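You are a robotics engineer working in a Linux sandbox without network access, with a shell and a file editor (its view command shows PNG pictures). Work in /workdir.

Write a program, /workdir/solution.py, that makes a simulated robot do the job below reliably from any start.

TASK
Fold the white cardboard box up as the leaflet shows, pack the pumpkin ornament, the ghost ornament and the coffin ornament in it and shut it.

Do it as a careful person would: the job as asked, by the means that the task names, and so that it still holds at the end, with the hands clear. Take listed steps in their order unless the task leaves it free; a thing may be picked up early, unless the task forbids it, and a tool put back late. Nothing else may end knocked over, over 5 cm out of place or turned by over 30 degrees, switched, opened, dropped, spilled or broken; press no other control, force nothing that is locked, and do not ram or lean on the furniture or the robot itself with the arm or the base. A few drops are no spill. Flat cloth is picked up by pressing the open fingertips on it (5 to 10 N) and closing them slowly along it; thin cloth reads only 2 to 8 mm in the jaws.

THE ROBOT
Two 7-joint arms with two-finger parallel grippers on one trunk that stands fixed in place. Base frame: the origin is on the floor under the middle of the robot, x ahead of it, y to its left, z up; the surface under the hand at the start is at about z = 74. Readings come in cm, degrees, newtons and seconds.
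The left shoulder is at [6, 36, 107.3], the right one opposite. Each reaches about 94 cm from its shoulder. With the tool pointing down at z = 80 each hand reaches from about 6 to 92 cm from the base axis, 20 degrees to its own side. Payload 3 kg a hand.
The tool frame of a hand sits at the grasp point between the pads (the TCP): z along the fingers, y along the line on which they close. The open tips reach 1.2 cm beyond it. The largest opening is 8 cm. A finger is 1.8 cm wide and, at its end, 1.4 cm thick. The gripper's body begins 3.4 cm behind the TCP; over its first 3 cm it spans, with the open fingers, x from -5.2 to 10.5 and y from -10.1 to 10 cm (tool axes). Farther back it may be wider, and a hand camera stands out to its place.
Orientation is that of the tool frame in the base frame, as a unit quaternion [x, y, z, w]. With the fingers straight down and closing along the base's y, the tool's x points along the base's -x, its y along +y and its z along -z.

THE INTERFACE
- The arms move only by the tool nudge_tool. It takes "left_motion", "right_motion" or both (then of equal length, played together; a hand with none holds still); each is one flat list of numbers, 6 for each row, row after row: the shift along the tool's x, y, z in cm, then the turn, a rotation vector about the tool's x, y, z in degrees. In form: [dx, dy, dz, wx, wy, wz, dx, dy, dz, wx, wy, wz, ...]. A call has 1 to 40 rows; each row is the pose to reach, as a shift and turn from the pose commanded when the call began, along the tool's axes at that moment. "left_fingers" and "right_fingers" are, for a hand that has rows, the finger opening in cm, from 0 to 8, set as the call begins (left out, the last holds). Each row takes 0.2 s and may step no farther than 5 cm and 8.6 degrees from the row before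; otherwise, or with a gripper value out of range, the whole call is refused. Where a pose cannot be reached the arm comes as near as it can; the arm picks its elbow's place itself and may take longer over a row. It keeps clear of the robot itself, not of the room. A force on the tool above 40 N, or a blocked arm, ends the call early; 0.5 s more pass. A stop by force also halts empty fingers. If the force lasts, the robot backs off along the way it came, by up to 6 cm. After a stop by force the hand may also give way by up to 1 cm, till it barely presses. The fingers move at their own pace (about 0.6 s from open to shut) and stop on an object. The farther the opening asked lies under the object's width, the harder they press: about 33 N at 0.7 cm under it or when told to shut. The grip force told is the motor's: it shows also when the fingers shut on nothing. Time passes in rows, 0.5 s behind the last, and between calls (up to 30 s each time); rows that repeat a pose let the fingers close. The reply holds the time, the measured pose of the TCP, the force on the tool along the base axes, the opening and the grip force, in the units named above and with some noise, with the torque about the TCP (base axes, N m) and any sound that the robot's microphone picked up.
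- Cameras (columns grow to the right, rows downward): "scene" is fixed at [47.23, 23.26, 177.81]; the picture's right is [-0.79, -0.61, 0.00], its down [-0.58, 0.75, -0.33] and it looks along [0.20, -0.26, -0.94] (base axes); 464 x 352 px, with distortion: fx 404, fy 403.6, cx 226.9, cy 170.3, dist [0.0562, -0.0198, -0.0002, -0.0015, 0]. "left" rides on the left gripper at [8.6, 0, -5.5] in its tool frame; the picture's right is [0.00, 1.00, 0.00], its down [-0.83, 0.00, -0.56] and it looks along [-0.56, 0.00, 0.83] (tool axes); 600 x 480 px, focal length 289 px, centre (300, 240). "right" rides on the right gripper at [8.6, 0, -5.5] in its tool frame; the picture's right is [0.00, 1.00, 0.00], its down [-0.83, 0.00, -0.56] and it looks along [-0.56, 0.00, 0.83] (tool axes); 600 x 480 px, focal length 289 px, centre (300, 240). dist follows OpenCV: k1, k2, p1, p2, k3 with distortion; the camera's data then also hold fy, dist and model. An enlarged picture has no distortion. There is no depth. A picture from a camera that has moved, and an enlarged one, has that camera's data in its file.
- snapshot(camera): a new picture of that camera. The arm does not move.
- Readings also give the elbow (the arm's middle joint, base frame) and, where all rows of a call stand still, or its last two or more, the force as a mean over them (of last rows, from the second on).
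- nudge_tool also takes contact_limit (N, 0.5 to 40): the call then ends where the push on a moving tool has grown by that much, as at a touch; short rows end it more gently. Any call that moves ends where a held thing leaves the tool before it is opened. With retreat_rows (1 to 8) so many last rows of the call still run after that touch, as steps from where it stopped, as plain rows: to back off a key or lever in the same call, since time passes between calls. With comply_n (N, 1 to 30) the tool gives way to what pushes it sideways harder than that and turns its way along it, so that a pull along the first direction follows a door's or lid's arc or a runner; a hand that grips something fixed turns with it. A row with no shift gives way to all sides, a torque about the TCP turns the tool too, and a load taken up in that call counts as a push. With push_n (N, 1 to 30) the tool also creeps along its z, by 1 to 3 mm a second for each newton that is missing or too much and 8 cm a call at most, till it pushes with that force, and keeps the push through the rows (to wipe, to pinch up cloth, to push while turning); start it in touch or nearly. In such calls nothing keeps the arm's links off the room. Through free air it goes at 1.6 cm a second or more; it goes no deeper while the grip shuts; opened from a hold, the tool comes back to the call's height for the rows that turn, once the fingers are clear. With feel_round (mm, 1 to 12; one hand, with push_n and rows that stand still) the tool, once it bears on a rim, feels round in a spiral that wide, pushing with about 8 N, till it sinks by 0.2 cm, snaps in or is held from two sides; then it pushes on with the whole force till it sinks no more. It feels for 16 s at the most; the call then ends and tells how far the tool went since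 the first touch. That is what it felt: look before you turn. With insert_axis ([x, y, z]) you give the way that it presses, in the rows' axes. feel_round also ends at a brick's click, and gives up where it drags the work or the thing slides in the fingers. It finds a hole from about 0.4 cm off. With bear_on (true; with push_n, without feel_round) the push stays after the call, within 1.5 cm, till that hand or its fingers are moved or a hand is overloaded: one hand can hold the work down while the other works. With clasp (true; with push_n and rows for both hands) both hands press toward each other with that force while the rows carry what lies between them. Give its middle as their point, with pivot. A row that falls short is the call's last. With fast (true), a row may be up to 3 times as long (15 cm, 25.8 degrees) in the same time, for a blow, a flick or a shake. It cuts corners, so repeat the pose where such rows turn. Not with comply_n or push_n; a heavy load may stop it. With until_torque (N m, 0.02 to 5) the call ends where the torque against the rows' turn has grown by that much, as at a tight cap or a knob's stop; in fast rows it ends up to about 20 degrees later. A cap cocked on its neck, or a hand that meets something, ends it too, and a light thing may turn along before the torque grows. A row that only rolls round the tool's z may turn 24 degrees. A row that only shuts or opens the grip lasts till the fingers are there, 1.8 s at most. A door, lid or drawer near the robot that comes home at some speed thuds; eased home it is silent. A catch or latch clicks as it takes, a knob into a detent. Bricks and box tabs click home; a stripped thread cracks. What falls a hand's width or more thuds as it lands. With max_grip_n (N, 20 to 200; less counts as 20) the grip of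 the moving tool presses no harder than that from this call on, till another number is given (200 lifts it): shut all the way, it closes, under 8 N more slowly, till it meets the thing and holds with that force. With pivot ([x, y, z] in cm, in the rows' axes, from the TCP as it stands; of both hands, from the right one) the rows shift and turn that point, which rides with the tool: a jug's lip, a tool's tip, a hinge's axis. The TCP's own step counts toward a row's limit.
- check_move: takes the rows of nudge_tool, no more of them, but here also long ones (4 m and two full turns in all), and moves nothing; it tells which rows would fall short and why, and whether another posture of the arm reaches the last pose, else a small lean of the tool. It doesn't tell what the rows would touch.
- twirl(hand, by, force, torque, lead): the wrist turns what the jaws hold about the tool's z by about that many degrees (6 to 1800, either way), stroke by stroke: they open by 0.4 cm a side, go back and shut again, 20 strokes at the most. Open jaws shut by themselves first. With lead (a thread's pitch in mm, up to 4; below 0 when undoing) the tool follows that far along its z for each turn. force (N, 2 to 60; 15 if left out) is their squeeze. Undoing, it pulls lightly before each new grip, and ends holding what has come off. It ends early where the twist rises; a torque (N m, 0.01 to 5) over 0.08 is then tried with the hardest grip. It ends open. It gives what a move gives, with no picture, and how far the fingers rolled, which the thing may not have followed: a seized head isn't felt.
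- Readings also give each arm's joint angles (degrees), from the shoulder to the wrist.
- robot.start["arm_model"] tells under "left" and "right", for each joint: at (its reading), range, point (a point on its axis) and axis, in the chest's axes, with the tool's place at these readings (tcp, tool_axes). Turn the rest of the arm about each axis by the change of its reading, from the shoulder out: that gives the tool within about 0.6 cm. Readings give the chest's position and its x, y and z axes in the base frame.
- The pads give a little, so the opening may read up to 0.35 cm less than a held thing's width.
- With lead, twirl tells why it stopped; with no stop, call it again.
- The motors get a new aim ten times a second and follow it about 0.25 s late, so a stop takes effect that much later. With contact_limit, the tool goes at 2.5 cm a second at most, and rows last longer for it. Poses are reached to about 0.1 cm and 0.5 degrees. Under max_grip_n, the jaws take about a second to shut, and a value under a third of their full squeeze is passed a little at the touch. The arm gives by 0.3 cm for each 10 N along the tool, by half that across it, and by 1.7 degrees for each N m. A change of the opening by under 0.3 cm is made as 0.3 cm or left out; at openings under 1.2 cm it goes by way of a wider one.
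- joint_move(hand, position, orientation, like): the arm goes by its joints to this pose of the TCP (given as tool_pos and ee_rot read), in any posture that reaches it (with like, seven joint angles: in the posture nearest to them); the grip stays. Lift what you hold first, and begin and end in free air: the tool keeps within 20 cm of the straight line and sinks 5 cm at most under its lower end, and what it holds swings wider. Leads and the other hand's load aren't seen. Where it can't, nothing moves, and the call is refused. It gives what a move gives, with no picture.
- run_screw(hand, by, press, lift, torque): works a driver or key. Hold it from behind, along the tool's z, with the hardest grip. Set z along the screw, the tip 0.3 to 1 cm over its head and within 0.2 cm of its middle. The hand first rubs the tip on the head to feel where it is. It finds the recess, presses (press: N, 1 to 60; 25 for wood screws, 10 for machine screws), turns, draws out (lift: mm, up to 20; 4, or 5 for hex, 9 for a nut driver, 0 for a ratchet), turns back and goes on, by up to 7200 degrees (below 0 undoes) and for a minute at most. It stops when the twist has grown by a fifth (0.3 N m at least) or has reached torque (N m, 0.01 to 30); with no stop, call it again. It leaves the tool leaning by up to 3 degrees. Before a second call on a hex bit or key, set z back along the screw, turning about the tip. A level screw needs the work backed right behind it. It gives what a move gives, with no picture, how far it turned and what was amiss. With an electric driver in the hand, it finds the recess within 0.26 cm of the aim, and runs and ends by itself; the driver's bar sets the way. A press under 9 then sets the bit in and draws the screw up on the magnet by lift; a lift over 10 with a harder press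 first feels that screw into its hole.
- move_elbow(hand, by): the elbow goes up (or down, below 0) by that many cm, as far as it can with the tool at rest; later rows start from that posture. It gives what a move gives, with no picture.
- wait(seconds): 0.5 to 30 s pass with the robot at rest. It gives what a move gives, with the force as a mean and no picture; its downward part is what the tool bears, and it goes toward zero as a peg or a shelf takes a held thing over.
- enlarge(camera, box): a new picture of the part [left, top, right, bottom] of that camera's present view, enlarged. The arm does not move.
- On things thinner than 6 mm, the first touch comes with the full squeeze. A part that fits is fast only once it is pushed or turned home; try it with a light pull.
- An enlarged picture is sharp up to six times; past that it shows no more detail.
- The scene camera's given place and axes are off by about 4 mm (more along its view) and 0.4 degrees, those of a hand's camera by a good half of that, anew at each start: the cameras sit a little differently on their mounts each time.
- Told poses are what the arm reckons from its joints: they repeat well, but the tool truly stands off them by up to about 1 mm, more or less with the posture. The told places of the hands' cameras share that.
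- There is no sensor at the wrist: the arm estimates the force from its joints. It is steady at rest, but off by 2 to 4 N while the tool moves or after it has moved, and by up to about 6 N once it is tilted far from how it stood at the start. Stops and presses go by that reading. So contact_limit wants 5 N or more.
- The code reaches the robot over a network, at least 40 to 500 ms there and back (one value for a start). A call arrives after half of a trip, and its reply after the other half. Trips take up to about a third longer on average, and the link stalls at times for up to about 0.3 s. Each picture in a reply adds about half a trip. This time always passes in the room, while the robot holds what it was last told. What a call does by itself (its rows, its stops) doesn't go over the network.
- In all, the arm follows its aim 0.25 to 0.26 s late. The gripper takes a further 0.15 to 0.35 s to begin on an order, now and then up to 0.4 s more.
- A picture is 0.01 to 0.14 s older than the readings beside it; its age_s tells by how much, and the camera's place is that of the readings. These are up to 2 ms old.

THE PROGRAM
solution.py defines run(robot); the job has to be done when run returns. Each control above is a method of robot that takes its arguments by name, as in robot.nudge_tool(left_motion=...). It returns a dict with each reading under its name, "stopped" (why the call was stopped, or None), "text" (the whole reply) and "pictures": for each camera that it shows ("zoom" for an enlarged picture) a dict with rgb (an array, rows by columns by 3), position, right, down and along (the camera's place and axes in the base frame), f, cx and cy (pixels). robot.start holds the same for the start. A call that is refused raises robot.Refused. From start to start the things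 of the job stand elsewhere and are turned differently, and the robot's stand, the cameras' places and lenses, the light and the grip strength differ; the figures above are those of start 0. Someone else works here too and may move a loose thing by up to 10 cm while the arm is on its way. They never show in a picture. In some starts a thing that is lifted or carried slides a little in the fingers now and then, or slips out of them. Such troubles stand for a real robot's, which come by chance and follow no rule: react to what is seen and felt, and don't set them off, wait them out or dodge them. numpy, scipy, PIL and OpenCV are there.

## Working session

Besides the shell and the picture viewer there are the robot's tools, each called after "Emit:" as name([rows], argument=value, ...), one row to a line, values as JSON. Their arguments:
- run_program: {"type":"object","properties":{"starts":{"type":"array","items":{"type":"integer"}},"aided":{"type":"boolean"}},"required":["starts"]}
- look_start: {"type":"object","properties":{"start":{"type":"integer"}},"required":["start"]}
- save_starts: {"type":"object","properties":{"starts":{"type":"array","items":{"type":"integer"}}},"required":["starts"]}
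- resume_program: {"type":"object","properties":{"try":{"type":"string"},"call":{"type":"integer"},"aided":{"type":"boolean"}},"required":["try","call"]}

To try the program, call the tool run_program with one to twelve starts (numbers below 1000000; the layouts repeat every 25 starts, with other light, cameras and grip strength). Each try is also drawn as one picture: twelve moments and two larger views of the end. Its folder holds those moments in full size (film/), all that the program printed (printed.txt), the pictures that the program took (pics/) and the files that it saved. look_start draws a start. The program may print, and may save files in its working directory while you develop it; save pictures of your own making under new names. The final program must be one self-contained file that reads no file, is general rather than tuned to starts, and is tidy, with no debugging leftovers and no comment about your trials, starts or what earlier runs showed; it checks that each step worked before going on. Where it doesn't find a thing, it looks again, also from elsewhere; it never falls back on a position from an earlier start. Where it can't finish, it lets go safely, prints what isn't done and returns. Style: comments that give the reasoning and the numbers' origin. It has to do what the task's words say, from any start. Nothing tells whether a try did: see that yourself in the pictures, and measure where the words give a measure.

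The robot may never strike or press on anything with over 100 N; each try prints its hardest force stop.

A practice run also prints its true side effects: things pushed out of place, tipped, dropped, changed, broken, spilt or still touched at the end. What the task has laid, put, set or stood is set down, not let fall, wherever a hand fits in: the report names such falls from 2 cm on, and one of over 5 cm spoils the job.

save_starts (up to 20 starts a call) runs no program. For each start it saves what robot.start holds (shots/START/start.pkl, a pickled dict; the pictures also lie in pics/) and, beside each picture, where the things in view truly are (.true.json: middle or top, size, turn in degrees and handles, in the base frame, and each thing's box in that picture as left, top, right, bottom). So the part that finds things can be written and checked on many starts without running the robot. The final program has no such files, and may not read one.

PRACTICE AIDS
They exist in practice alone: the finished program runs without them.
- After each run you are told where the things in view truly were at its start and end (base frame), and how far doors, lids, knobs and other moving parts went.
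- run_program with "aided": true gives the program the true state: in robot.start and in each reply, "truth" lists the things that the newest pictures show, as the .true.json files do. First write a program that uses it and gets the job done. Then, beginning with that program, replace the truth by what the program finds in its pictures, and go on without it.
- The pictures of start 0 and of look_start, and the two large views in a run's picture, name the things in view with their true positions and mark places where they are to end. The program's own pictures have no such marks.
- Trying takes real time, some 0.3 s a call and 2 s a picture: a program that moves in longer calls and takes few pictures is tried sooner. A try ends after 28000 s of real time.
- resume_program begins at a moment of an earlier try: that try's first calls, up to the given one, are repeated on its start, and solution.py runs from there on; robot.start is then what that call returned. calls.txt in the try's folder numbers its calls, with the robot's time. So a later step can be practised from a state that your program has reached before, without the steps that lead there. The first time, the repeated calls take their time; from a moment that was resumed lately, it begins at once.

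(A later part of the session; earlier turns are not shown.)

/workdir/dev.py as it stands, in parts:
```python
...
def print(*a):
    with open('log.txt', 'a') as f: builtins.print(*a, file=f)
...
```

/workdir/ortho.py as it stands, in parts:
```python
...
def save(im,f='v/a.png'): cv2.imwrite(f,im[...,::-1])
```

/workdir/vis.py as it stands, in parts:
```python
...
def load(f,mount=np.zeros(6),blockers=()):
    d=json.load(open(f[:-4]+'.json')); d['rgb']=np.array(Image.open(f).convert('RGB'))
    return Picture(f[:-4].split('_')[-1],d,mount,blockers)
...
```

```bash
cd /workdir && python3 -m py_compile solution.py && echo compiled; grep -nE "open\(|imwrite|\.save\(|pickle|truth|TODO|DEBUG|debug" solution.py; echo "--- trial words:"; grep -niE "start [0-9]|trial|earlier run|run 0" solution.py; for d in runs/09[01]_*; do cmp -s $d/solution.py solution.py || echo "differs $d"; done; echo; sed -n 1,40p solution.py; echo; head -c 600 runs/091_start319/calls.txt; echo; wc -l runs/091_start319/calls.txt runs/091_start308/calls.txt runs/091_start318/calls.txt
```

```text
compiled
--- trial words:
446:        trial, mounts = unpack(values)
447:        frames = trial.frames()
453:        trial, mounts = unpack(values)
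457:            views.append(Edges(trial, picture, panels))
470:    trial, mounts = unpack(values)
475:    return trial, share if doubt[:2].max() < 0.3 else 0.0
522:    trials = [shape.folded({name: angle}) for shape in shapes for angle in range(0, 100, 3)]  # none stays bent further
523:    supports = [edge_support(trial, pictures, name) for trial in trials]
525:    return box if edge_support(box, pictures, name) > enough else trials[np.argmax(supports)]

"""Fold the mailer box from its flat blank, pack the three ornaments and shut it.

Units are cm, degrees, newtons and seconds. Places on the box are given as (u, v, z):
u runs across it, away from the robot, v along it toward the lid, z up from the table.
"""
from collections import namedtuple
from itertools import cycle

import cv2
import numpy as np
from scipy import ndimage
from scipy.optimize import least_squares
from scipy.spatial.transform import Rotation

UP = np.array([0.0, 0.0, 1.0])
HANDS = ("left", "right")
TABLE = 74.0  # height of the work surface, as the task gives it


class Trouble(Exception):
    """A step did not come out as it should."""


class Dropped(Trouble):
    """The robot reports that what it held has left the fingers."""


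# ---------------------------------------------------------------- small maths

def sind(angle):
    return np.sin(np.radians(angle))


def cosd(angle):
    return np.cos(np.radians(angle))


def unit(vector):
    return np.asarray(vector, float) / np.linalg.norm(vector)


1 2.2 s nudge_tool
2 3.0 s nudge_tool
3 4.4 s nudge_tool
4 5.8 s joint_move
5 7.7 s nudge_tool
6 8.6 s nudge_tool
7 9.8 s nudge_tool
8 11.1 s joint_move
9 14.3 s nudge_tool
10 15.4 s wait
11 15.5 s snapshot
12 18.5 s nudge_tool
13 20.1 s nudge_tool
14 21.9 s nudge_tool
15 22.8 s joint_move
16 25.2 s nudge_tool
17 26.4 s wait
18 26.5 s snapshot
19 28.8 s nudge_tool
20 29.6 s nudge_tool
21 31.4 s nudge_tool
22 32.3 s joint_move
23 38.2 s nudge_tool
24 39.3 s wait
25 39.4 s snapshot
26 42.7 s nudge_tool
27 43.8 s wait
28 43.9 s snapshot
29 48.2 s nudge_tool
30 49.3 s wait
31 49.4 s snapshot
32 52
  684 runs/091_start319/calls.txt
  704 runs/091_start308/calls.txt
  632 runs/091_start318/calls.txt
 2020 total
```

```bash
cd /workdir && python3 - <<'E'
import glob, json, os
for s in ('308','319'):
    print('==',s)
    for j in sorted(glob.glob(f'runs/091_start{s}/pics/*.json'))[-40:]:
        if j.endswith('.true.json'): continue
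        d=json.load(open(j))
        print(os.path.basename(j), [round(x,1) for x in d['position']], [round(x,2) for x in d['along']])
E
```

```text
== 308
125_left.json [60.9, 25.1, 103.8] [0.0, 0.02, -1.0]
144_left.json [52.5, 28.5, 101.5] [0.55, -0.09, -0.83]
166_left.json [52.4, 28.6, 101.5] [0.55, -0.09, -0.83]
191_right.json [60.7, 7.6, 103.7] [0.0, -0.02, -1.0]
212_right.json [60.9, 1.4, 103.7] [0.0, -0.02, -1.0]
227_left.json [60.3, 33.0, 103.8] [0.0, 0.02, -1.0]
248_left.json [60.2, 39.0, 103.8] [0.0, 0.02, -1.0]
272_left.json [60.3, 33.0, 103.8] [-0.0, 0.02, -1.0]
296_left.json [60.4, 32.9, 103.7] [-0.0, 0.03, -1.0]
339_left.json [60.6, 26.9, 103.7] [-0.0, 0.02, -1.0]
362_left.json [63.5, 27.0, 103.7] [-0.0, 0.02, -1.0]
385_left.json [63.3, 26.9, 103.8] [0.0, 0.02, -1.0]
389_right.json [63.1, -6.7, 103.7] [0.0, -0.02, -1.0]
409_left.json [63.4, 26.8, 103.8] [0.0, 0.02, -1.0]
413_right.json [63.1, -6.7, 103.8] [-0.0, -0.02, -1.0]
426_right.json [62.9, -6.8, 103.7] [-0.0, -0.02, -1.0]
467_right.json [62.9, -6.9, 103.6] [0.0, -0.03, -1.0]
490_right.json [62.9, -6.9, 103.6] [-0.0, -0.02, -1.0]
506_left.json [59.0, 23.0, 103.8] [-0.0, 0.03, -1.0]
511_right.json [53.7, -23.9, 106.3] [0.54, 0.14, -0.83]
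515_right.json [52.6, -23.8, 93.4] [0.54, 0.16, -0.83]
527_left.json [58.9, 27.9, 103.7] [-0.0, 0.03, -1.0]
543_right.json [56.6, 16.2, 93.1] [0.56, 0.0, -0.83]
549_right.json [53.7, -23.8, 106.4] [0.55, 0.14, -0.83]
553_right.json [61.1, -21.5, 93.4] [0.56, 0.08, -0.83]
565_left.json [59.0, 27.9, 103.8] [-0.0, 0.03, -1.0]
581_right.json [50.3, 15.8, 93.2] [0.56, -0.0, -0.83]
587_right.json [53.6, -23.8, 106.4] [0.55, 0.14, -0.83]
591_right.json [69.5, -20.2, 93.3] [0.55, 0.12, -0.83]
616_left.json [47.6, 18.0, 112.5] [0.55, 0.12, -0.82]
623_right.json [47.5, -21.4, 112.3] [0.55, 0.12, -0.82]
630_left.json [50.6, 24.4, 103.4] [0.54, -0.14, -0.83]
638_right.json [51.9, -3.6, 103.4] [0.46, 0.32, -0.83]
647_right.json [53.6, -23.8, 106.4] [0.55, 0.14, -0.83]
651_right.json [63.4, -21.1, 93.4] [0.55, 0.11, -0.83]
663_left.json [59.0, 28.0, 103.7] [0.0, 0.02, -1.0]
680_right.json [57.1, 15.7, 93.1] [0.0, 0.56, -0.83]
685_left.json [58.9, 22.9, 103.8] [0.0, 0.02, -1.0]
742_right.json [59.0, 10.3, 103.6] [-0.0, -0.02, -1.0]
758_right.json [58.8, 10.2, 103.7] [-0.0, -0.02, -1.0]
== 319
123_left.json [61.0, 17.2, 103.8] [0.0, 0.02, -1.0]
140_left.json [52.9, 21.6, 101.4] [0.54, -0.16, -0.82]
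162_left.json [52.9, 21.8, 101.5] [0.54, -0.16, -0.83]
187_right.json [61.1, -0.4, 103.7] [-0.0, -0.02, -1.0]
208_right.json [61.2, -6.4, 103.7] [0.01, -0.03, -1.0]
224_left.json [60.6, 25.1, 103.8] [-0.0, 0.02, -1.0]
244_left.json [60.5, 30.9, 103.8] [0.0, 0.02, -1.0]
267_left.json [60.6, 24.9, 103.8] [-0.0, 0.02, -1.0]
291_left.json [61.1, 25.0, 103.7] [0.0, 0.02, -1.0]
320_left.json [61.1, 19.0, 103.8] [0.0, 0.02, -1.0]
342_left.json [63.5, 24.8, 103.8] [-0.0, 0.02, -1.0]
365_left.json [63.5, 24.6, 103.8] [0.0, 0.02, -1.0]
369_right.json [63.9, -9.0, 103.7] [0.0, -0.02, -1.0]
389_left.json [63.6, 24.4, 103.8] [0.0, 0.02, -1.0]
393_right.json [64.0, -9.2, 103.6] [0.0, -0.03, -1.0]
407_right.json [64.0, -9.3, 103.7] [0.0, -0.03, -1.0]
448_right.json [64.0, -9.4, 103.7] [0.0, -0.02, -1.0]
471_right.json [64.1, -9.2, 103.6] [0.0, -0.02, -1.0]
487_left.json [63.5, 16.8, 103.8] [0.0, 0.02, -1.0]
492_right.json [53.6, -29.3, 106.3] [0.56, 0.08, -0.83]
496_right.json [50.4, -30.7, 93.3] [0.54, 0.16, -0.83]
508_left.json [63.4, 21.6, 103.8] [0.0, 0.02, -1.0]
524_right.json [61.4, 9.9, 93.0] [0.56, 0.01, -0.83]
530_right.json [53.6, -29.3, 106.4] [0.56, 0.08, -0.82]
534_right.json [58.8, -28.7, 93.3] [0.55, 0.11, -0.83]
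559_left.json [47.6, 18.1, 112.5] [0.55, 0.12, -0.83]
566_right.json [47.8, -21.6, 112.4] [0.55, 0.12, -0.83]
574_left.json [55.3, 18.8, 103.5] [0.53, -0.18, -0.83]
581_right.json [56.0, -9.1, 103.4] [0.5, 0.26, -0.83]
590_right.json [53.6, -29.2, 106.4] [0.56, 0.08, -0.83]
594_right.json [50.0, -30.6, 93.4] [0.55, 0.12, -0.83]
606_left.json [63.4, 21.8, 103.8] [0.0, 0.02, -1.0]
621_right.json [55.0, 9.5, 93.0] [0.56, 0.0, -0.83]
627_right.json [53.7, -29.1, 106.4] [0.56, 0.08, -0.83]
631_right.json [67.2, -26.5, 93.3] [0.56, 0.08, -0.83]
643_left.json [63.5, 21.6, 103.8] [0.0, 0.02, -1.0]
659_right.json [61.8, 9.6, 93.1] [-0.0, 0.56, -0.83]
664_left.json [63.6, 16.7, 103.8] [0.0, 0.02, -1.0]
720_right.json [63.7, 4.1, 103.6] [-0.0, -0.02, -1.0]
736_right.json [63.2, 3.9, 103.7] [-0.0, -0.02, -1.0]
```

```bash
cd /workdir && python3 - <<'E'
from PIL import Image, ImageDraw
sets=[('308',['587_right','591_right','647_right']),('319',['530_right','534_right','590_right'])]
M=Image.new('RGB',(1800,960))
for r,(s,ns) in enumerate(sets):
    for c,n in enumerate(ns):
        im=Image.open(f'runs/091_start{s}/pics/{n}.png').convert('RGB')
        ImageDraw.Draw(im).text((4,4),s+' '+n,fill=(255,255,0))
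        M.paste(im,(600*c,480*r))
M.save('v/b.png')
E
```

```text
(no output)
```

View /workdir/v/b.png

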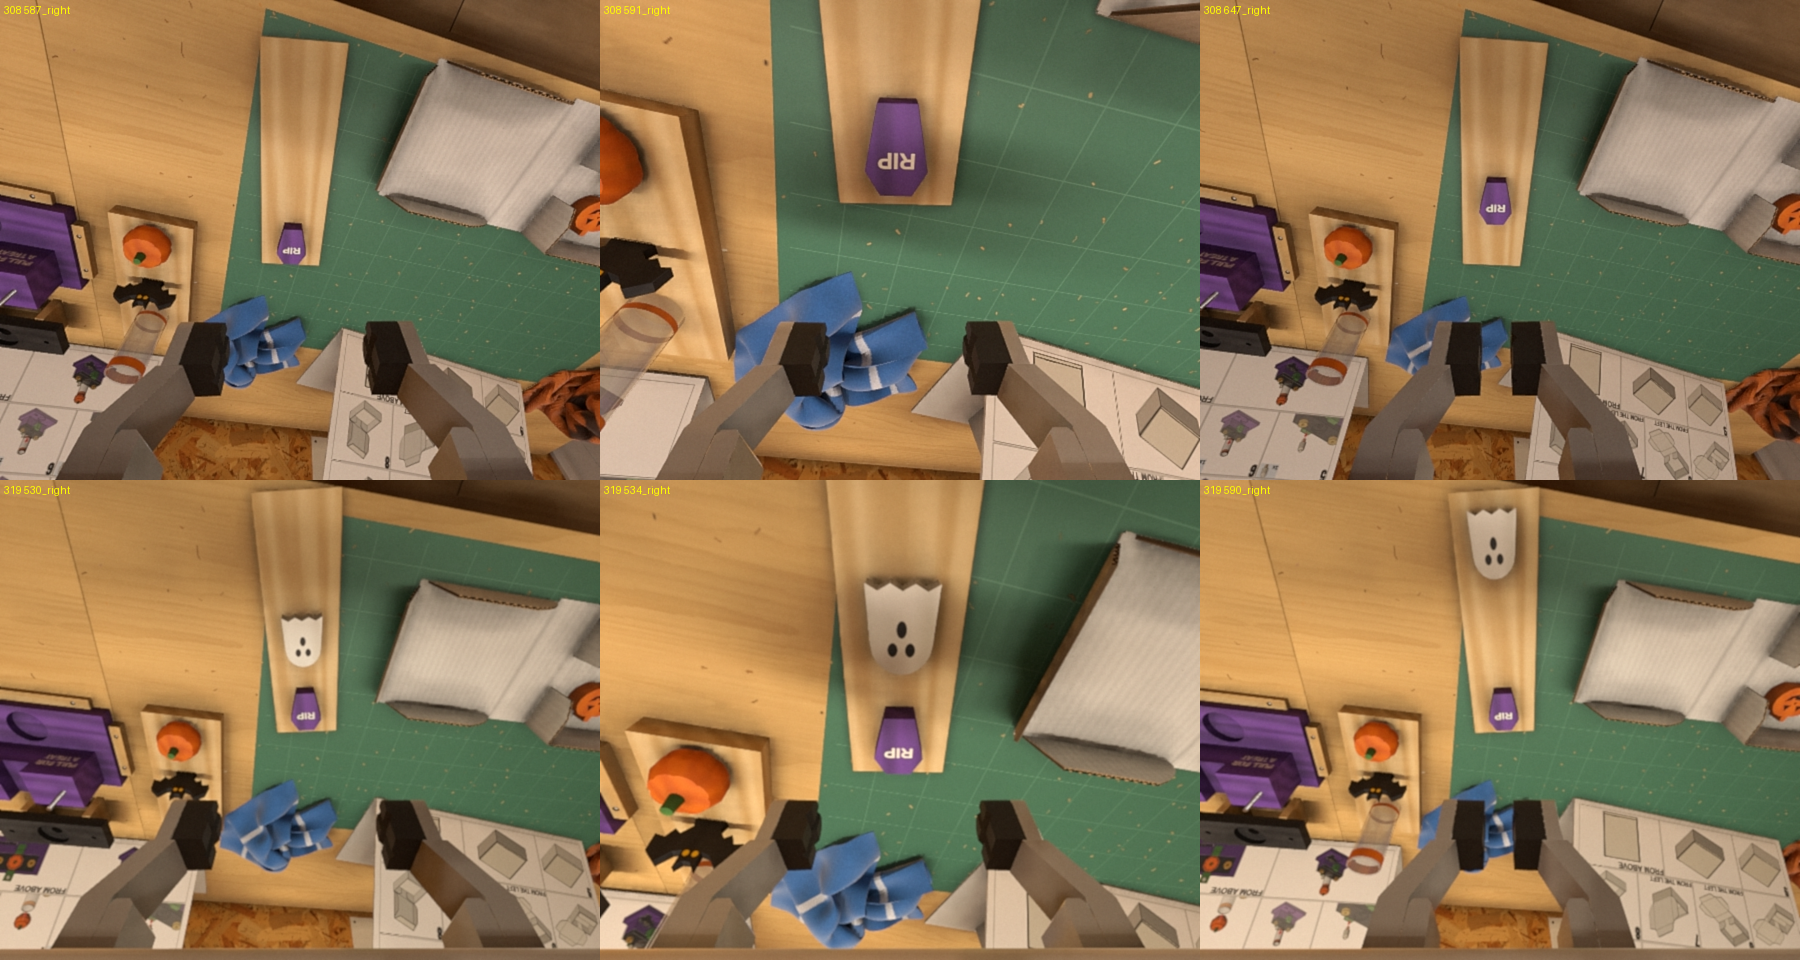

